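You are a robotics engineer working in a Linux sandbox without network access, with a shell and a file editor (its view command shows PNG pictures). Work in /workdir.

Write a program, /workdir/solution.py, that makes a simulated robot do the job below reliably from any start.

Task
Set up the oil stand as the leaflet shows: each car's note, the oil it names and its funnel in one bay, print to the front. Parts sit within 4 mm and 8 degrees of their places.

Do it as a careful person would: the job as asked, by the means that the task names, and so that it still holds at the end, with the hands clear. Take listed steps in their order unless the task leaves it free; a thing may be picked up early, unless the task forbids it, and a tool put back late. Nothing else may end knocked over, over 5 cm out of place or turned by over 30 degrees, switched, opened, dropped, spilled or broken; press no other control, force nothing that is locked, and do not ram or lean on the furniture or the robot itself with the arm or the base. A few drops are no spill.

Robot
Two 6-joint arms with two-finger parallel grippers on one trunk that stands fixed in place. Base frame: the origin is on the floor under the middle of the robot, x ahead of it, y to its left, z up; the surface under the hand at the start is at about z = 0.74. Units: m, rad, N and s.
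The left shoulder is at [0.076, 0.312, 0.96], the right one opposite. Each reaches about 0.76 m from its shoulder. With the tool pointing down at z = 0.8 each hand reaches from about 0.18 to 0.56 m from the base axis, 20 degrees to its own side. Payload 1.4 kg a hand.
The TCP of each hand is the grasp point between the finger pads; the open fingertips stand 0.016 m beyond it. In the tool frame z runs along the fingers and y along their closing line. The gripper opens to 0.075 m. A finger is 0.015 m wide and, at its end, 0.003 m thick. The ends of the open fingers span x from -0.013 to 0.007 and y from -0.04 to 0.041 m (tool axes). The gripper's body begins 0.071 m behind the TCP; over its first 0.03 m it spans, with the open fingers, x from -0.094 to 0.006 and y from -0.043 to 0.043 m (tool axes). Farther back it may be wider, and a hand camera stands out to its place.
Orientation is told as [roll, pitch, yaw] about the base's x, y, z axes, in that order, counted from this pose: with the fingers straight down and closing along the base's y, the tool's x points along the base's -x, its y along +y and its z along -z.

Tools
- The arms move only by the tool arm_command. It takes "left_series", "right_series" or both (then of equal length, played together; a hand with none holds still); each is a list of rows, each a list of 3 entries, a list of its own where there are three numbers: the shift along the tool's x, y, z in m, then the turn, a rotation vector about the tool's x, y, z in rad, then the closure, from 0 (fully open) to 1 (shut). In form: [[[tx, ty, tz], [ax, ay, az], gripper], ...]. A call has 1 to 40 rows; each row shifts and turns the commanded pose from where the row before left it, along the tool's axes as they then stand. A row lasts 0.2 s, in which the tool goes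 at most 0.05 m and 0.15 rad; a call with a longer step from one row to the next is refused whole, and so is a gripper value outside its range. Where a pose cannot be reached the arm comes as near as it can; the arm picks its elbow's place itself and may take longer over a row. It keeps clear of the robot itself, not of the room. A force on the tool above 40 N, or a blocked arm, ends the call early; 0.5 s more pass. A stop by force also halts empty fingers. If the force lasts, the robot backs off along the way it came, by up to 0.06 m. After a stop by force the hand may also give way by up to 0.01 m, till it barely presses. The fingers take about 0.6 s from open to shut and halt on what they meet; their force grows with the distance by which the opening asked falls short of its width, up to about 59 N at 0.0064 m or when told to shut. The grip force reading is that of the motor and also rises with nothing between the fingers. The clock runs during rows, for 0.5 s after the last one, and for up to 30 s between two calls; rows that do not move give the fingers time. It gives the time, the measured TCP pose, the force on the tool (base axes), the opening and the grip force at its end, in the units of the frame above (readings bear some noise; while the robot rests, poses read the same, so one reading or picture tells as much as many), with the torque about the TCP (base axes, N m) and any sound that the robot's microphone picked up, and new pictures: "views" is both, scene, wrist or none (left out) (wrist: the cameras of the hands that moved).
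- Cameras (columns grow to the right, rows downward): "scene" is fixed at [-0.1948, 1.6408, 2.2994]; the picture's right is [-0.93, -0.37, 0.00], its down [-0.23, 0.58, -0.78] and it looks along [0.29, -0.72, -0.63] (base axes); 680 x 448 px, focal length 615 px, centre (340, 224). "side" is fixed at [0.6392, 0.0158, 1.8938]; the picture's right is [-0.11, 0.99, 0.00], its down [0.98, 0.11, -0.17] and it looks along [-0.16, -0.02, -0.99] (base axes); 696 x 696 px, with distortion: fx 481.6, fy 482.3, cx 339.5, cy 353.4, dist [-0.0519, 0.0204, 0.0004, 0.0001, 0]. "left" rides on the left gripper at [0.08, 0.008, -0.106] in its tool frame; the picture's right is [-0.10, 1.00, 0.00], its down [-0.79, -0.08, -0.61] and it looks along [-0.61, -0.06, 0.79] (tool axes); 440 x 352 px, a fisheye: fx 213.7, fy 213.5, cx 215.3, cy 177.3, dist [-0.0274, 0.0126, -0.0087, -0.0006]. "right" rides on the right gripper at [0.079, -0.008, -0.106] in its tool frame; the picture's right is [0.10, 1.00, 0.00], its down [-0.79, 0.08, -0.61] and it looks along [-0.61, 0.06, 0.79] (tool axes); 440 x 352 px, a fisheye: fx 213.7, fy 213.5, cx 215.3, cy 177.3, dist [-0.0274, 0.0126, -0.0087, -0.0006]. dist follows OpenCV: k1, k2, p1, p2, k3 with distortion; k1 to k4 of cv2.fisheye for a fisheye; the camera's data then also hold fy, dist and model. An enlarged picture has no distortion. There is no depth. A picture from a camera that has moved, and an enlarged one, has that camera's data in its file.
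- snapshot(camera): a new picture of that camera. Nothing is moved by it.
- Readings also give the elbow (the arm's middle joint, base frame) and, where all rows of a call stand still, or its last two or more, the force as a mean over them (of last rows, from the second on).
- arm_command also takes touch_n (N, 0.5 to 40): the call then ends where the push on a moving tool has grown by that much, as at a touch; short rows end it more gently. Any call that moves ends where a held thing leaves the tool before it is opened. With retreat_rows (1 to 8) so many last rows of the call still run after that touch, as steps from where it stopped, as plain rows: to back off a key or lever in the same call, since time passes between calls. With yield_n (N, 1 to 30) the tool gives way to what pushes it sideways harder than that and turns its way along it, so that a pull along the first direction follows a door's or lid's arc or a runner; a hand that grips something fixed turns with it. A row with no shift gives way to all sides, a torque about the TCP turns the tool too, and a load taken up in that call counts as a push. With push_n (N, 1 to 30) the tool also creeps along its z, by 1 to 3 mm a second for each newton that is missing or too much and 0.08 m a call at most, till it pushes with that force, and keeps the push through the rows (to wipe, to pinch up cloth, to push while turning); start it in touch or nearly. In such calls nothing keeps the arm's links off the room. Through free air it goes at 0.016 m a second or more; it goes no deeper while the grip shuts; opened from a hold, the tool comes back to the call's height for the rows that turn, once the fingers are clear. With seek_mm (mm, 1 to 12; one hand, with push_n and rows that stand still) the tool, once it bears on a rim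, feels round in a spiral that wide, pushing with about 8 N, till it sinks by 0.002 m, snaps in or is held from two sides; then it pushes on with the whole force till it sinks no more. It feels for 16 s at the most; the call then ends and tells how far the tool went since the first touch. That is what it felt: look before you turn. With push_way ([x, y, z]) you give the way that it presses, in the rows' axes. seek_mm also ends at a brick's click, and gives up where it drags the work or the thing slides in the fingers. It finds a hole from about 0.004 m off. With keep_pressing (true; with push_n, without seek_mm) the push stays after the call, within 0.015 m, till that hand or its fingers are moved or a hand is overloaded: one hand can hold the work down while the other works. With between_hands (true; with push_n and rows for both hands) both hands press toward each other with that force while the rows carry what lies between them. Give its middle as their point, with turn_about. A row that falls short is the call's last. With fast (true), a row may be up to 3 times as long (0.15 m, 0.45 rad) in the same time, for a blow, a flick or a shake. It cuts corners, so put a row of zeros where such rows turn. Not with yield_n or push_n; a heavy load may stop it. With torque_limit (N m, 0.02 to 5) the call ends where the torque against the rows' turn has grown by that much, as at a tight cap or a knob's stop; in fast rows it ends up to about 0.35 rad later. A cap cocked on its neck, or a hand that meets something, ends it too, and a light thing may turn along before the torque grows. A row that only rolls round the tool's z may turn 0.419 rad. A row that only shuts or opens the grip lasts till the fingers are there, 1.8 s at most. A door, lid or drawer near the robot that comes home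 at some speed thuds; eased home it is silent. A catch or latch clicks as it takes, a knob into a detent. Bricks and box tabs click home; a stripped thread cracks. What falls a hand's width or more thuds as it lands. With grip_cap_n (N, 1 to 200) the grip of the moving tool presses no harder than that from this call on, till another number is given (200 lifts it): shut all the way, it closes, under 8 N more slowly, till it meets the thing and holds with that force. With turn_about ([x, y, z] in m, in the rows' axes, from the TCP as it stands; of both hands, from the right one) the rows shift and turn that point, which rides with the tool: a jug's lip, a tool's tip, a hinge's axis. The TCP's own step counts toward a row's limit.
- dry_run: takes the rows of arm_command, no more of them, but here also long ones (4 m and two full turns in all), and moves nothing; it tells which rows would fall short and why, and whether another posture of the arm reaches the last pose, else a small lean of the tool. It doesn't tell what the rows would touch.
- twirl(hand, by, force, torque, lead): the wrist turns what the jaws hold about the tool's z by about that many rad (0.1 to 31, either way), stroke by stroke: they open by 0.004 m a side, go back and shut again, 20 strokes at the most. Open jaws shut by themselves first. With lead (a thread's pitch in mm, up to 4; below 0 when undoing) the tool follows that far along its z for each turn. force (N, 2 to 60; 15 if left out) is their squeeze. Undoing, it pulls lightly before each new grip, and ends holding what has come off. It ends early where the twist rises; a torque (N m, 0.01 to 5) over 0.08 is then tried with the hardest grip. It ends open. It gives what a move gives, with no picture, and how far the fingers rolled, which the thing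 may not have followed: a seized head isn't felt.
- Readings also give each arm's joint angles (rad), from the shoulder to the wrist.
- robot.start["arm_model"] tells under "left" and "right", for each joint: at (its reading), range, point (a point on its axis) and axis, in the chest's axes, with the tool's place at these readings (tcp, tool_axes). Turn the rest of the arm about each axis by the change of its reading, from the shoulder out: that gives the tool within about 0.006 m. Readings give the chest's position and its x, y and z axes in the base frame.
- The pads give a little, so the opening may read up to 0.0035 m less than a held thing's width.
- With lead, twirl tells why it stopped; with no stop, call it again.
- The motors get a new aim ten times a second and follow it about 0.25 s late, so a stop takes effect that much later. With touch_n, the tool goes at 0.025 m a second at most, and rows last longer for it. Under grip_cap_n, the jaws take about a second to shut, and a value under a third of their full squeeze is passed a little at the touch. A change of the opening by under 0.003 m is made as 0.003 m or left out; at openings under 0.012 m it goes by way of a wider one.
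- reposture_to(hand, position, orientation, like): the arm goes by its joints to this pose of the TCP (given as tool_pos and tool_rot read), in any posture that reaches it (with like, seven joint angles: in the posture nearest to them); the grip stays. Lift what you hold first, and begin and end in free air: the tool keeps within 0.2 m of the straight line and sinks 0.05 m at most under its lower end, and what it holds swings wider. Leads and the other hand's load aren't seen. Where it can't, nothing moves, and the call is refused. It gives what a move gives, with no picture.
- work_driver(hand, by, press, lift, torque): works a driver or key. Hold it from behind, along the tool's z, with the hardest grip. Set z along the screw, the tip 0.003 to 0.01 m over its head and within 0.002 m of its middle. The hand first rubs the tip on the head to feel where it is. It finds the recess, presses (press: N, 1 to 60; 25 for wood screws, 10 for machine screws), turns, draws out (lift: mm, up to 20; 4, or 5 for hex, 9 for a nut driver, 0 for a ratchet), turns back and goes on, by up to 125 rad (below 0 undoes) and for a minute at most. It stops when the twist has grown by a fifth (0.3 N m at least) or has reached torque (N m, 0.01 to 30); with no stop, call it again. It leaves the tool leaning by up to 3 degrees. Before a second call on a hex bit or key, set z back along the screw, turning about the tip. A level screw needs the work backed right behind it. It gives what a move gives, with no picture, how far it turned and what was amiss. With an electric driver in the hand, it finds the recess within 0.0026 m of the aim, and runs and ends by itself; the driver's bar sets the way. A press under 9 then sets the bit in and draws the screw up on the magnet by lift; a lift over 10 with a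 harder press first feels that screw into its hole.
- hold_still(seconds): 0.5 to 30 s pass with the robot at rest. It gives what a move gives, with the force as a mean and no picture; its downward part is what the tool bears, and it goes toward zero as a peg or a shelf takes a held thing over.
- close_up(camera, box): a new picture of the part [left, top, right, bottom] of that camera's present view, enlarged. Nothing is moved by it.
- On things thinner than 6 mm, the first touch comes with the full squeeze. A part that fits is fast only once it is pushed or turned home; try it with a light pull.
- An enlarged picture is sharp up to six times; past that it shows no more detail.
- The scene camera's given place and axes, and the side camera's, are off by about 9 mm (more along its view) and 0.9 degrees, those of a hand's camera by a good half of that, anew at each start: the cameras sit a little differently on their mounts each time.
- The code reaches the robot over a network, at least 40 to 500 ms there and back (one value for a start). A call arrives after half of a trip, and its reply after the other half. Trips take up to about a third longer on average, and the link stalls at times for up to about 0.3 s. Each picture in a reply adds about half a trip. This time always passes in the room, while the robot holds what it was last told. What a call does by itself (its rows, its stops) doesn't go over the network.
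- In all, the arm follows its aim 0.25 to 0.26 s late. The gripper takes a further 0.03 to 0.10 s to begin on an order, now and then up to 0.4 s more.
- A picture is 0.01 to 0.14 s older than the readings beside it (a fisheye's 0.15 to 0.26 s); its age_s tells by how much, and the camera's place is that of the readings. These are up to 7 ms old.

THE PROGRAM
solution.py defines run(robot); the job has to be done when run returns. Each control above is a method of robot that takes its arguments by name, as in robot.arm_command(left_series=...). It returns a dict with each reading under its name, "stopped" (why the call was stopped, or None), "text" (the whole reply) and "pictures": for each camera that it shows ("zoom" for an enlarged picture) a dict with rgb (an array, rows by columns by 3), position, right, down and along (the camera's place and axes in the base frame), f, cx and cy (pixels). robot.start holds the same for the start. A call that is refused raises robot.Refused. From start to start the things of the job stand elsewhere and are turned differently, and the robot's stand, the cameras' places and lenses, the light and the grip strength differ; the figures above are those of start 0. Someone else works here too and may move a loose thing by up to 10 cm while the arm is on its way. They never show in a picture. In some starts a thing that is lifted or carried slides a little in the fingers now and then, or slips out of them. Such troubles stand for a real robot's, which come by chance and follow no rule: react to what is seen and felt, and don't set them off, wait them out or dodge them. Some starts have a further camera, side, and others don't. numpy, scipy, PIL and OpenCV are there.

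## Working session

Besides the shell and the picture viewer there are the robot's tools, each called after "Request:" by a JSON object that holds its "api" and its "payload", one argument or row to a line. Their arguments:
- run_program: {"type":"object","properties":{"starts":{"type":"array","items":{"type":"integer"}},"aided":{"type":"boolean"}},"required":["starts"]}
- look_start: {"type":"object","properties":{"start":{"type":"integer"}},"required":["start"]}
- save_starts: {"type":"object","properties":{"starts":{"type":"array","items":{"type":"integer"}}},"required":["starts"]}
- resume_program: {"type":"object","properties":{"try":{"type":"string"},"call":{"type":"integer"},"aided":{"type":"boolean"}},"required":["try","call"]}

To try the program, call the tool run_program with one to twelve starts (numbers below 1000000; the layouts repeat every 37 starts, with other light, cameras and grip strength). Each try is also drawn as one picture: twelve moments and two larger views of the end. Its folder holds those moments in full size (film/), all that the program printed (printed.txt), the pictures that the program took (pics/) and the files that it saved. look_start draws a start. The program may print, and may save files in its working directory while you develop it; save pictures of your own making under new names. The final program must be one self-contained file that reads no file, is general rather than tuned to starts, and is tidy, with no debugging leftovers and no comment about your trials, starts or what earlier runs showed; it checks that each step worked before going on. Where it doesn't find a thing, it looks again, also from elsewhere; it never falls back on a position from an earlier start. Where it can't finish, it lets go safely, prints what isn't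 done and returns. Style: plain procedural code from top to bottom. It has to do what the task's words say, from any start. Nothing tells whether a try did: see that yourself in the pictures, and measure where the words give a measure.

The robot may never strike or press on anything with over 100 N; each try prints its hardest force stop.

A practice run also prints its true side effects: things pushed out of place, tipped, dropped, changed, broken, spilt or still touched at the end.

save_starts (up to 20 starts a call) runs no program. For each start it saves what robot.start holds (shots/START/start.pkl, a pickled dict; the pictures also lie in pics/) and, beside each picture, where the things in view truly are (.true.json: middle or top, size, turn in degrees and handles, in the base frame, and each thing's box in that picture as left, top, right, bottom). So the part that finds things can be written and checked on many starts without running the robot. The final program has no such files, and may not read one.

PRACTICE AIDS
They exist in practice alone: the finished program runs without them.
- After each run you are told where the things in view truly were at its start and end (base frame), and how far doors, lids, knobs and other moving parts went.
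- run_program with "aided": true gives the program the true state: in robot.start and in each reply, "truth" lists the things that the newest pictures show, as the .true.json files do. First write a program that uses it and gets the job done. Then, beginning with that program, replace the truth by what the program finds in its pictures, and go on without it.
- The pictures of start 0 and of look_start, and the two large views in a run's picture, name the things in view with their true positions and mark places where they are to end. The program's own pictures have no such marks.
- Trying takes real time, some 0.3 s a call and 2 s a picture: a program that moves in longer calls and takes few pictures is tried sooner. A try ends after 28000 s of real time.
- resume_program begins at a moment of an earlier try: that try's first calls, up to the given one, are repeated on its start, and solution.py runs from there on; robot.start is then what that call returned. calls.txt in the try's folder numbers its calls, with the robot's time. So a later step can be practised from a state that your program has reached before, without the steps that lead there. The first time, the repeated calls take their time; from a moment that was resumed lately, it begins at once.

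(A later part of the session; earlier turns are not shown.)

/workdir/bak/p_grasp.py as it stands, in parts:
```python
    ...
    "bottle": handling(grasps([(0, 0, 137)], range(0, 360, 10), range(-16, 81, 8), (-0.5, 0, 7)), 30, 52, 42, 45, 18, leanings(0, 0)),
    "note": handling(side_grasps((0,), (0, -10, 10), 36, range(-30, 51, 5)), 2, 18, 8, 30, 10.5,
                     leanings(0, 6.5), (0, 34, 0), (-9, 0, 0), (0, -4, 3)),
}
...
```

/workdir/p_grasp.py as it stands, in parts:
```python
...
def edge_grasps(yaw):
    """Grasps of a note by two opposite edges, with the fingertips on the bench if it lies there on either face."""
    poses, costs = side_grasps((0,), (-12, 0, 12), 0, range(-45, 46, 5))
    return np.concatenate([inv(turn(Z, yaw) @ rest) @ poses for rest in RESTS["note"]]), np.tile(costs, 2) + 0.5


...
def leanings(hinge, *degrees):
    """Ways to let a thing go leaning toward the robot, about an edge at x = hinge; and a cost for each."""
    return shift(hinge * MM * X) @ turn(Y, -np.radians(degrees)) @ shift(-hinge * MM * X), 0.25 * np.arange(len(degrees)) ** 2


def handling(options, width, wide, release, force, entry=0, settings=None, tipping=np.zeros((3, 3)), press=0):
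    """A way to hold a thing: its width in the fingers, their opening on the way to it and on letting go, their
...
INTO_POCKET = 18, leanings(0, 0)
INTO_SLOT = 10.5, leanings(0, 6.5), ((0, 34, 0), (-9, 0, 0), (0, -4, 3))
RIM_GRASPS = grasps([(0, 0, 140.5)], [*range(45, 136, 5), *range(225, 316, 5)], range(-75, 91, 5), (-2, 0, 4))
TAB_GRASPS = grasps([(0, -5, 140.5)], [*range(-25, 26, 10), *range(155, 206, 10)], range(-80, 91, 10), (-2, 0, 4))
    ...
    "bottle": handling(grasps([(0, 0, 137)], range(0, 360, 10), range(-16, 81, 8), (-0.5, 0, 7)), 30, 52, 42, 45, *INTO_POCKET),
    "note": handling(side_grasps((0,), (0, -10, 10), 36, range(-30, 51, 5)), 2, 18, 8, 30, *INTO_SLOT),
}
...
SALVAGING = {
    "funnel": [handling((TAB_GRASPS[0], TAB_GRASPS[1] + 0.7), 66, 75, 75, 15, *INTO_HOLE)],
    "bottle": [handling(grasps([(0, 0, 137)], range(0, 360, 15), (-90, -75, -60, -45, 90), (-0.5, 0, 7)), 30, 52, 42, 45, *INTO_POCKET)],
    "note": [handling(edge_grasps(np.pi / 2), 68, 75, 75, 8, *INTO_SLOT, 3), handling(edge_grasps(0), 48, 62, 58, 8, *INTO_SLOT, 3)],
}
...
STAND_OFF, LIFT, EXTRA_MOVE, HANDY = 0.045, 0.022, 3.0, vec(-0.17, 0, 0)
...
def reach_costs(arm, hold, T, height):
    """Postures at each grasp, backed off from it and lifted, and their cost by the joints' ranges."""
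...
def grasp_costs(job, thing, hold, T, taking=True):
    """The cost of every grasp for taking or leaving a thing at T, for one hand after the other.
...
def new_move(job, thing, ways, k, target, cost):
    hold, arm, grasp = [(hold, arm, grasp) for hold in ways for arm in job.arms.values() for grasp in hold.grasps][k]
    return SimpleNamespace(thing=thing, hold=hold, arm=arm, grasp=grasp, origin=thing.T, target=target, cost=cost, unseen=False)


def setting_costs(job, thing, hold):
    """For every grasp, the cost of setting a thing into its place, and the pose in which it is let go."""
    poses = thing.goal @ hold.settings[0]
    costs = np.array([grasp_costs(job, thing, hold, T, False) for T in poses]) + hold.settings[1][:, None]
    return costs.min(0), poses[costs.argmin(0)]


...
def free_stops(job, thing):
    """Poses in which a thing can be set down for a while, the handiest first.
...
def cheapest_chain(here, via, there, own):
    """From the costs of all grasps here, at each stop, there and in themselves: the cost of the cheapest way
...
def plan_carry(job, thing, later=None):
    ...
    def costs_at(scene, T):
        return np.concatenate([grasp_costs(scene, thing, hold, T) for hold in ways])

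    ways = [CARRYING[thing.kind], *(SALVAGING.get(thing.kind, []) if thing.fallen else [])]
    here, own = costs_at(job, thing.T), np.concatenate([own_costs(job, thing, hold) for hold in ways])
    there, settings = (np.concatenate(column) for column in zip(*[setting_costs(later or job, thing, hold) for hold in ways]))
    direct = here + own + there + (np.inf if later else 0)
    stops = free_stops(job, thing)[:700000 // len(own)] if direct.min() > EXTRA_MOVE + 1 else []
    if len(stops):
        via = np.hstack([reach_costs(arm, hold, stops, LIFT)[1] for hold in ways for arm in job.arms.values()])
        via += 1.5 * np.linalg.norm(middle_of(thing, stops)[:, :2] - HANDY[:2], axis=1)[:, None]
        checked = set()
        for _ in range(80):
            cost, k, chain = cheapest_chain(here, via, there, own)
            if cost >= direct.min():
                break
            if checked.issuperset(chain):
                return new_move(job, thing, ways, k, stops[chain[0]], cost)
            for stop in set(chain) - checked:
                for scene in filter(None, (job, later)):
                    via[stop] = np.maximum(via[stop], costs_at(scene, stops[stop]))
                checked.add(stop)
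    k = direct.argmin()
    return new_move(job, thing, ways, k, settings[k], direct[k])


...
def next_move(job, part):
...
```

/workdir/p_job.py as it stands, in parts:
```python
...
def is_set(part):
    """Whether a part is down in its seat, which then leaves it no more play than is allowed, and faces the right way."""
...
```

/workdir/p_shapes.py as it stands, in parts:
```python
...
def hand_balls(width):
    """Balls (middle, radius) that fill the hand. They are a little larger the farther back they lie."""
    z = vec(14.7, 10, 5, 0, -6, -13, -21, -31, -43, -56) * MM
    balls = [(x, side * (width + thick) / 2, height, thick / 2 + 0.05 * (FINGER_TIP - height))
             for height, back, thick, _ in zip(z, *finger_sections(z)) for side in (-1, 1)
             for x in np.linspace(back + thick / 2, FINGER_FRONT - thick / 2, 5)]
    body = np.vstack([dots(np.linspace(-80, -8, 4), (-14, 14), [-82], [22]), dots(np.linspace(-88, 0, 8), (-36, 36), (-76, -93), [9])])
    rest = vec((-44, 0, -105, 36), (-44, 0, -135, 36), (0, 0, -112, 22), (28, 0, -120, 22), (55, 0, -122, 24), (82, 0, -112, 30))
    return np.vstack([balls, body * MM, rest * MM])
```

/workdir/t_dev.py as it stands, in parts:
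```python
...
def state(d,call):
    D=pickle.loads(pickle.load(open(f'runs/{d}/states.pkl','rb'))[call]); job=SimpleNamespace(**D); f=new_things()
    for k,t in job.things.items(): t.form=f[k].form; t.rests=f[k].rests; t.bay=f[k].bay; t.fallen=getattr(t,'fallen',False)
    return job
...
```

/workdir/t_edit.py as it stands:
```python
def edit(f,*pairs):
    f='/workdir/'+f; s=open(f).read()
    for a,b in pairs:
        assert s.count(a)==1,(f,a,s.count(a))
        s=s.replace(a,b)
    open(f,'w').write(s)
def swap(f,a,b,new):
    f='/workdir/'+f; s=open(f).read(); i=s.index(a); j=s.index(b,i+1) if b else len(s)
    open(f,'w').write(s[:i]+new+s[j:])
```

View /workdir/v/a.png

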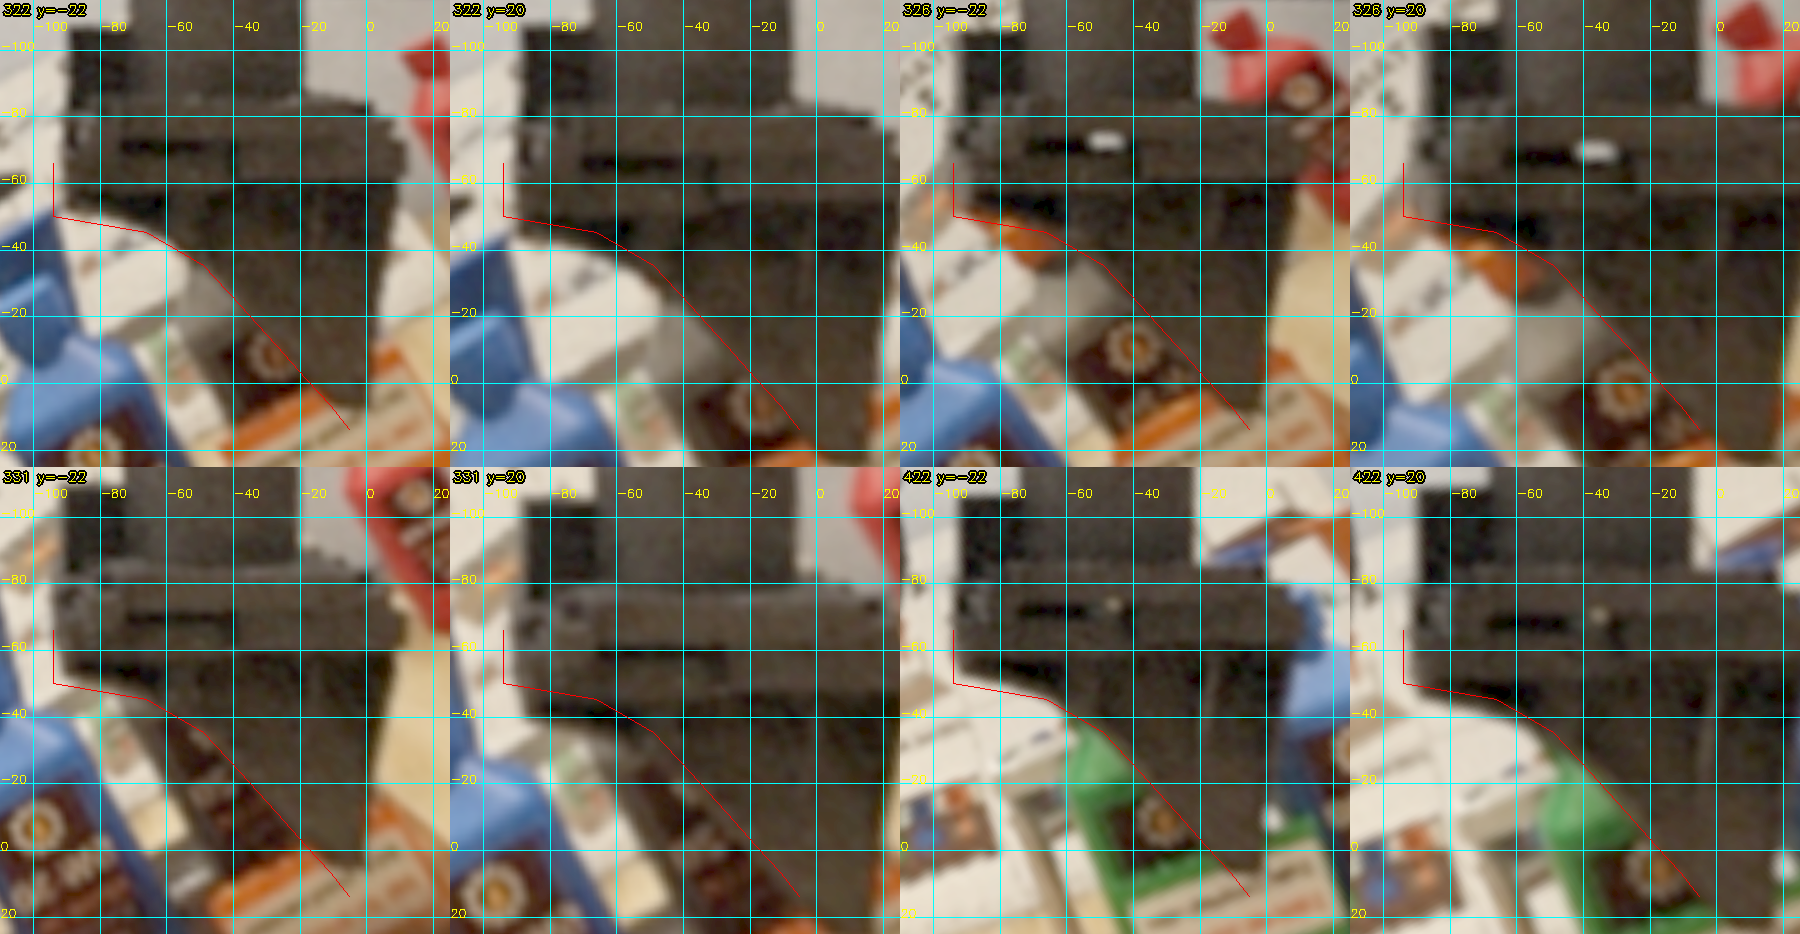

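```bash
cd /workdir && cat > t4e.py <<'EOF'
from t_edit import *
edit('p_grasp.py',('''INTO_SLOT = 10.5, leanings(0, 6.5), ((0, 34, 0), (-9, 0, 0), (0, -4, 3))
''','''SLOT_TIPPING = (0, 34, 0), (-9, 0, 0), (0, -4, 3)
'''),
('2, 18, 8, 30, *INTO_SLOT),','2, 18, 8, 30, 10.5,\n                     leanings(0, 6.5), SLOT_TIPPING),'),
('''    "note": [handling(edge_grasps(np.pi / 2), 68, 75, 75, 8, *INTO_SLOT, 3), handling(edge_grasps(0), 48, 62, 58, 8, *INTO_SLOT, 3)],''',
'''    "note": [handling(edge_grasps(yaw), width, wide, wide, 8, 10.5, leanings(0, 0, -4), SLOT_TIPPING, 3)
             for yaw, width, wide in ((np.pi / 2, 68, 75), (0, 48, 62))],'''),
("0, range(-45, 46, 5))","0, range(-30, 46, 5))"))
edit('p_shapes.py',("(55, 0, -122, 24), (82, 0, -112, 30))","(55, 0, -122, 22), (82, 0, -112, 25))"))
EOF
python t4e.py; cat > t4.py <<'EOF'
job=state('032_start41',375)
def desc(m):
    G=m.grasp; return 'w%.0f %s cost %.1f dir %s -> %s R %s'%(m.hold.width*1e3,m.arm.hand,m.cost,(m.origin@G)[:3,2].round(2),cen(m.thing,m.target),m.target[:3,[0,2]].T.round(1).tolist())
for nm in ('orange note','blue note','green note'):
    t=job.things[nm]
    for _ in range(5):
        t0=time.time(); m=next_move(job,t); print(nm,desc(m),'%.0fs'%(time.time()-t0))
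        if not np.isfinite(m.cost): break
        t.T=m.target
        if is_set(t): break
EOF
./mk t4.py
```

```text
orange note w2 left cost inf dir [ 0.5  -0.87 -0.02] -> [-63.2  78.   34.2] R [[1.0, 0.0, 0.1], [-0.1, 0.0, 1.0]] 17s
blue note w2 left cost inf dir [0.58 0.8  0.13] -> [-63.2   0.   34.2] R [[1.0, 0.0, 0.1], [-0.1, 0.0, 1.0]] 23s
green note w2 left cost inf dir [-0.82  0.57 -0.  ] -> [-63.2 -78.   34.2] R [[1.0, 0.0, 0.1], [-0.1, 0.0, 1.0]] 20s
```

```bash
cd /workdir && cat > t4.py <<'EOF'
job=state('032_start41',375)
t=job.things['green note']; hold=SALVAGING['note'][0]; n=len(hold.grasps)
def dec(k): return 'LR'[k//n]+' rest%d off%d yaw%d lean%d'%(k%n//(n//2),k%(n//2)//32,k%32//16,k%16*5-30)
there=setting_costs(job,t,hold)[0]
ks=np.flatnonzero(np.isfinite(there)); print([(dec(k),round(there[k],2)) for k in ks])
stops=free_stops(job,t); print(len(stops))
via=np.hstack([reach_costs(a,hold,stops,LIFT)[1] for a in job.arms.values()])
for k in ks: 
    i=via[:,k].argsort()[:8]; print(dec(k),np.isfinite(via[:,k]).sum(),via[i,k].round(1),i,cen(t,stops[i[-1]]),stops[i[-1],:3,2].round(1),grasp_costs(job,t,hold,stops[i[-1]])[k])
EOF
./mk t4.py
```

```text
[('L rest0 off1 yaw1 lean-30', np.float64(0.41)), ('L rest0 off1 yaw1 lean-25', np.float64(2.38)), ('L rest0 off2 yaw1 lean-30', np.float64(0.13)), ('L rest0 off2 yaw1 lean-25', np.float64(0.46)), ('R rest0 off1 yaw1 lean-30', np.float64(0.42)), ('R rest0 off1 yaw1 lean-25', np.float64(2.39)), ('R rest0 off2 yaw1 lean-30', np.float64(0.14)), ('R rest0 off2 yaw1 lean-25', np.float64(0.47))]
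462
L rest0 off1 yaw1 lean-30 95 [0. 0. 0. 0. 0. 0. 0. 0.] [ 92 155 173 161 104 226 167  15] [-190.  -15.    1.] [-0.9 -0.5  0. ] inf
L rest0 off1 yaw1 lean-25 99 [0. 0. 0. 0. 0. 0. 0. 0.] [161 155 173 104  92 167  98 110] [-145.  120.    1.] [-0.5 -0.9  0. ] 0.4189588355428308
L rest0 off2 yaw1 lean-30 99 [0. 0. 0. 0. 0. 0. 0. 0.] [ 92 226 155 173 161 104  46 221] [-145.  210.    1.] [0. 1. 0.] 0.5377923662108054
L rest0 off2 yaw1 lean-25 102 [0. 0. 0. 0. 0. 0. 0. 0.] [155  92 161 173 104 226 167  98] [-190.  120.    1.] [-0.5 -0.9  0. ] inf
R rest0 off1 yaw1 lean-30 218 [0. 0. 0. 0. 0. 0. 0. 0.] [340 134  58 193 181 322  76  88] [-145. -105.    1.] [ 0.5 -0.9  0. ] 1.095557411548964
R rest0 off1 yaw1 lean-25 229 [0. 0. 0. 0. 0. 0. 0. 0.] [134 340 369 187 128 334 140  88] [-145. -105.    1.] [ 0.5 -0.9  0. ] 0.5196714345425689
R rest0 off2 yaw1 lean-30 212 [0. 0. 0. 0. 0. 0. 0. 0.] [193 181  58  76 263 340 134 280] [-100. -240.    1.] [-0. -1.  0.] inf
R rest0 off2 yaw1 lean-25 227 [0. 0. 0. 0. 0. 0. 0. 0.] [340 134 322  58 193 181 369  88] [-145. -105.    1.] [ 0.5 -0.9  0. ] 0.41624919345454414
```

```bash
cd /workdir && cat > t4e.py <<'EOF'
from t_edit import *
swap('p_grasp.py','        checked = set()\n','    k = direct.argmin()','''        unchecked = np.ones(len(stops), bool)
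        for tries in range(80):
            cost, k, chain = cheapest_chain(here, via + 0.04 * tries * unchecked[:, None], there, own)
            if cost >= direct.min():
                break
            if not unchecked[chain].any():
                return new_move(job, thing, ways, k, stops[chain[0]], cost)
            for stop in np.intersect1d(chain, np.flatnonzero(unchecked)):
                for scene in filter(None, (job, later)):
                    via[stop] = np.maximum(via[stop], costs_at(scene, stops[stop]))
            unchecked[chain] = False
''')
EOF
python t4e.py; cat > t18.py <<'EOF'
job=state('032_start41',375)
def desc(m):
    G=m.grasp; return 'w%.0f %s cost %.1f dir %s -> %s R %s'%(m.hold.width*1e3,m.arm.hand,m.cost,(m.origin@G)[:3,2].round(2),cen(m.thing,m.target),m.target[:3,[0,2]].T.round(1).tolist())
for nm in ('orange note','blue note','green note'):
    t=job.things[nm]
    for _ in range(5):
        t0=time.time(); m=next_move(job,t); print(nm,desc(m),'%.0fs'%(time.time()-t0))
        if not np.isfinite(m.cost): break
        t.T=m.target
        if is_set(t): break
EOF
./mk t18.py
```

```text
orange note w68 left cost 10.7 dir [-0.    0.19 -0.98] -> [-190. -150.    1.] R [[-0.0, 0.0, 1.0], [0.5, -0.9, 0.0]] 6s
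orange note w68 right cost 6.2 dir [-0.25  0.43 -0.87] -> [-67.9 215.5  28. ] R [[-1.0, 0.0, 0.0], [0.0, -0.0, 1.0]] 2s
orange note w2 left cost 1.1 dir [-0.    0.09 -1.  ] -> [-63.2  78.   34.2] R [[1.0, 0.0, 0.1], [-0.1, 0.0, 1.0]] 1s
blue note w68 right cost 10.4 dir [ 0.55  0.19 -0.81] -> [-190. -150.    1.] R [[0.0, 0.0, 1.0], [-0.0, -1.0, 0.0]] 8s
blue note w68 right cost 6.2 dir [ 0.    0.5  -0.87] -> [-67.9 215.5  28. ] R [[-1.0, 0.0, 0.0], [0.0, -0.0, 1.0]] 2s
blue note w2 left cost 1.1 dir [-0.    0.09 -1.  ] -> [-63.2   0.   34.2] R [[1.0, 0.0, 0.1], [-0.1, 0.0, 1.0]] 0s
green note w68 left cost 6.1 dir [ 0.42 -0.04 -0.91] -> [-190.  -60.    1.] R [[0.0, -0.0, -1.0], [0.5, -0.9, 0.0]] 4s
green note w68 right cost 1.8 dir [-0.21  0.37 -0.91] -> [-58.8 -78.   34.3] R [[1.0, 0.0, -0.1], [0.1, 0.0, 1.0]] 0s
```

```bash
cd /workdir && head -3 runs/032_start41/calls.txt | cut -c1-150; tail -2 runs/032_start41/calls.txt | cut -c1-150; ./drop 032_start41 375 note "{}"
```

```text
1 3.7 s arm_command
2 8.2 s arm_command
3 12.3 s arm_command
374 1093.8 s arm_command
375 1094.7 s arm_command
```

Request:
{"api": "resume_program", "payload": {
  "try": "032_start41",
  "call": 375,
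  "aided": true
}}

```text
start 41: the program ran to its end; ended at 2124 s after 366 calls; force stops 0; side effects: none; picture: runs/033_start41/film.png
truly, at the start (base frame, m): drip tray middle [0.339, -0.018, 0.749], turned -82.0 degrees; funnel rail middle [0.236, 0.02, 0.746], turned 91.0 degrees; orange oil note middle [0.46, 0.215, 0.768], turned -90.0 degrees; small grey oil bottle middle [0.338, 0.228, 0.813], turned 37.0 degrees; small orange funnel middle [0.495, -0.232, 0.76], turned 33.0 degrees; blue oil note middle [0.418, 0.215, 0.768], turned -90.0 degrees; small blue oil bottle middle [0.59, 0.258, 0.813], turned -149.0 degrees; small blue funnel middle [0.58, -0.232, 0.76], turned 33.0 degrees; green oil note middle [0.502, 0.215, 0.768], turned -90.0 degrees; small green oil bottle middle [0.606, -0.031, 0.813], turned -152.0 degrees; small green funnel middle [0.4, -0.232, 0.76], turned 147.0 degrees; spray bottle middle [0.559, 0.57, 1.083], turned -70.0 degrees; spray bottle trigger middle [0.546, 0.604, 1.173], turned to -0.0 degrees (shut 0.0, open 20.0); measuring glass middle [0.27, -0.378, 0.782], turned -90.0 degrees; measuring glass middle [0.335, -0.378, 0.782], turned -90.0 degrees; orange flow cup middle [0.409, -0.378, 0.771], turned -90.0 degrees
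truly, at the end (base frame, m): drip tray middle [0.536, 0.001, 0.759], turned -90.0 degrees; funnel rail middle [0.535, 0.0, 0.854], turned 90.0 degrees; orange oil note middle [0.423, 0.079, 0.774], turned -90.0 degrees; small grey oil bottle middle [0.476, 0.077, 0.823], turned -90.0 degrees; small orange funnel middle [0.535, 0.073, 0.845], turned -85.0 degrees; blue oil note middle [0.423, 0.001, 0.774], turned -90.0 degrees; small blue oil bottle middle [0.475, 0.001, 0.823], turned -91.0 degrees; small blue funnel middle [0.535, -0.005, 0.845], turned -88.0 degrees; green oil note middle [0.426, -0.078, 0.774], turned -90.0 degrees; small green oil bottle middle [0.475, -0.078, 0.823], turned -91.0 degrees; small green funnel middle [0.535, -0.083, 0.845], turned -88.0 degrees; oil stand leaflet middle [0.789, -0.004, 0.873], turned -90.0 degrees; small red oil bottle middle [0.695, 0.262, 0.813], turned -90.0 degrees; spray bottle middle [0.559, 0.57, 1.083], turned -70.0 degrees; orange flow cup middle [0.409, -0.378, 0.771], turned -90.0 degrees; red flow cup middle [0.477, -0.378, 0.771], turned -90.0 degrees
truly, parts that move: spray bottle trigger turns from 0 (shut) to 20 (open) degrees: -0 at the start, -0 to -0 on the way, -0 at the end
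06  2042 in hand   green note    m 0.85/0.87/120 at [-189.3  -60.5    9.3] r [ 46.7  81.2 -47.4] d [-0.5  0.1  0.5  0.3  0.1  0.3] stand 0.77 true [-190.5  -59.     9. ] yaw -150 tilt 89
707  2044 hover     green note    miss [-0.2  0.3  1.1] [-0.1 -0.1 -0.1] w 67.4 F [-0.5  0.   1.1] g 10
708  2045 bottom    green note    miss [-0.5  1.6  3.5] [ 0.2  0.1 -0. ] w 67.3 F [-1.1  2.3  5.6] g 10
709  2046 in hand   green note    m 0.80/0.83/119 at [-189.8  -59.5    5.7] r [ 47.1  81.3 -46.8] d [-0.4  0.   0.1  0.2  0.5  0.2] stand 0.78 true [-191.5  -57.     5. ] yaw -150 tilt 89
713  2051 find      green note    m 0.94/0.94/101 at [-190.4  -58.3    0.9] r [ 46.5  81.1 -47. ] true [-190.5  -57.     1. ] yaw -150 tilt 90
716  2065 find      green note    m 0.93/0.93/268 at [-190.9  -57.7    1.7] r [ 46.7  81.3 -46.9] true [-190.5  -57.     1. ] yaw -150 tilt 90
PLAN call 716 green note set w68 cost 1.9 right yaw -0 lean 65 y 0 to [-60.5 -78.   10.4   0.    4.    0. ]
719  2074 pre-grasp green note    m 0.96/0.96/132 at [-190.6  -56.8    2.2] r [ 45.9  79.5 -47.4] true [-190.5  -57.     1. ] yaw -150 tilt 90
722  2080 gripped   green note    miss [-1.3  0.2 -0.9] [ 0.1  0.4 -0. ] w 67.4 F [ 0.3 -1.4  3.6] g 8
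725  2091 in hand   green note    m 0.78/0.78/118 at [-57.  -78.5  62. ] r [-0.1  8.6  0.3] d [ 1.  -0.   3.1  0.1  4.5  0.1] stand 0.76 true [-58.5 -79.   62. ] yaw -89 tilt 6
729  2100 hover     green note    miss [-1.5 -0.2 -0.2] [-0.2  0.2  0.2] w 67.4 F [ 0.3 -1.1  0.4] g 8
730  2101 in hand   green note    m 0.80/0.80/118 at [-60.1 -78.6  58.2] r [8.8 3.9 0.1] d [-0.1  0.3  0.5 -0.4 -0.2 -0. ] stand 0.79 true [-60.5 -79.   58. ] yaw -90 tilt 9
732  2105 hover     green note    miss [-0.4  0.5 -0.4] [0.  0.  0.4] w 67.4 F [0.1 1.6 0.5] g 8
733  2107 down 1    green note    miss [-0.4  0.5  5.1] [-0.2  0.1 -0.1] w 67.4 F [0.9 0.1 0.6] g 8
734  2112 bottom    green note    miss [ 1.   0.1 -0.3] [ 0.  -0.3 -0.1] w 67.4 F [-0.4 -0.2  0.5] g 8
735  2112 in hand   green note    m 0.78/0.78/72 at [-57.2 -76.8  34.2] r [ 0.1  3.1 -0.3] d [-0.1  0.   0.2  0.3 -0.4  0. ] stand 0.88 true [-59.5 -78.   34. ] yaw -90 tilt 3
739  2118 find      green note    m 0.84/0.84/86 at [-59.5 -76.4  34. ] r [-0.1  2.  -2.2] true [-59.5 -78.   34. ] yaw -90 tilt 4
741  2124 find      green note    m 0.74/0.74/172 at [-59.1 -76.5  33.9] r [0.1 5.4 0.2] true [-59.5 -78.   34. ] yaw -90 tilt 4
DONE green note 741 cpu 140 true [-59.5 -78.   34. ] yaw -90 tilt 4
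CPU 140 CLOCK 2124
```

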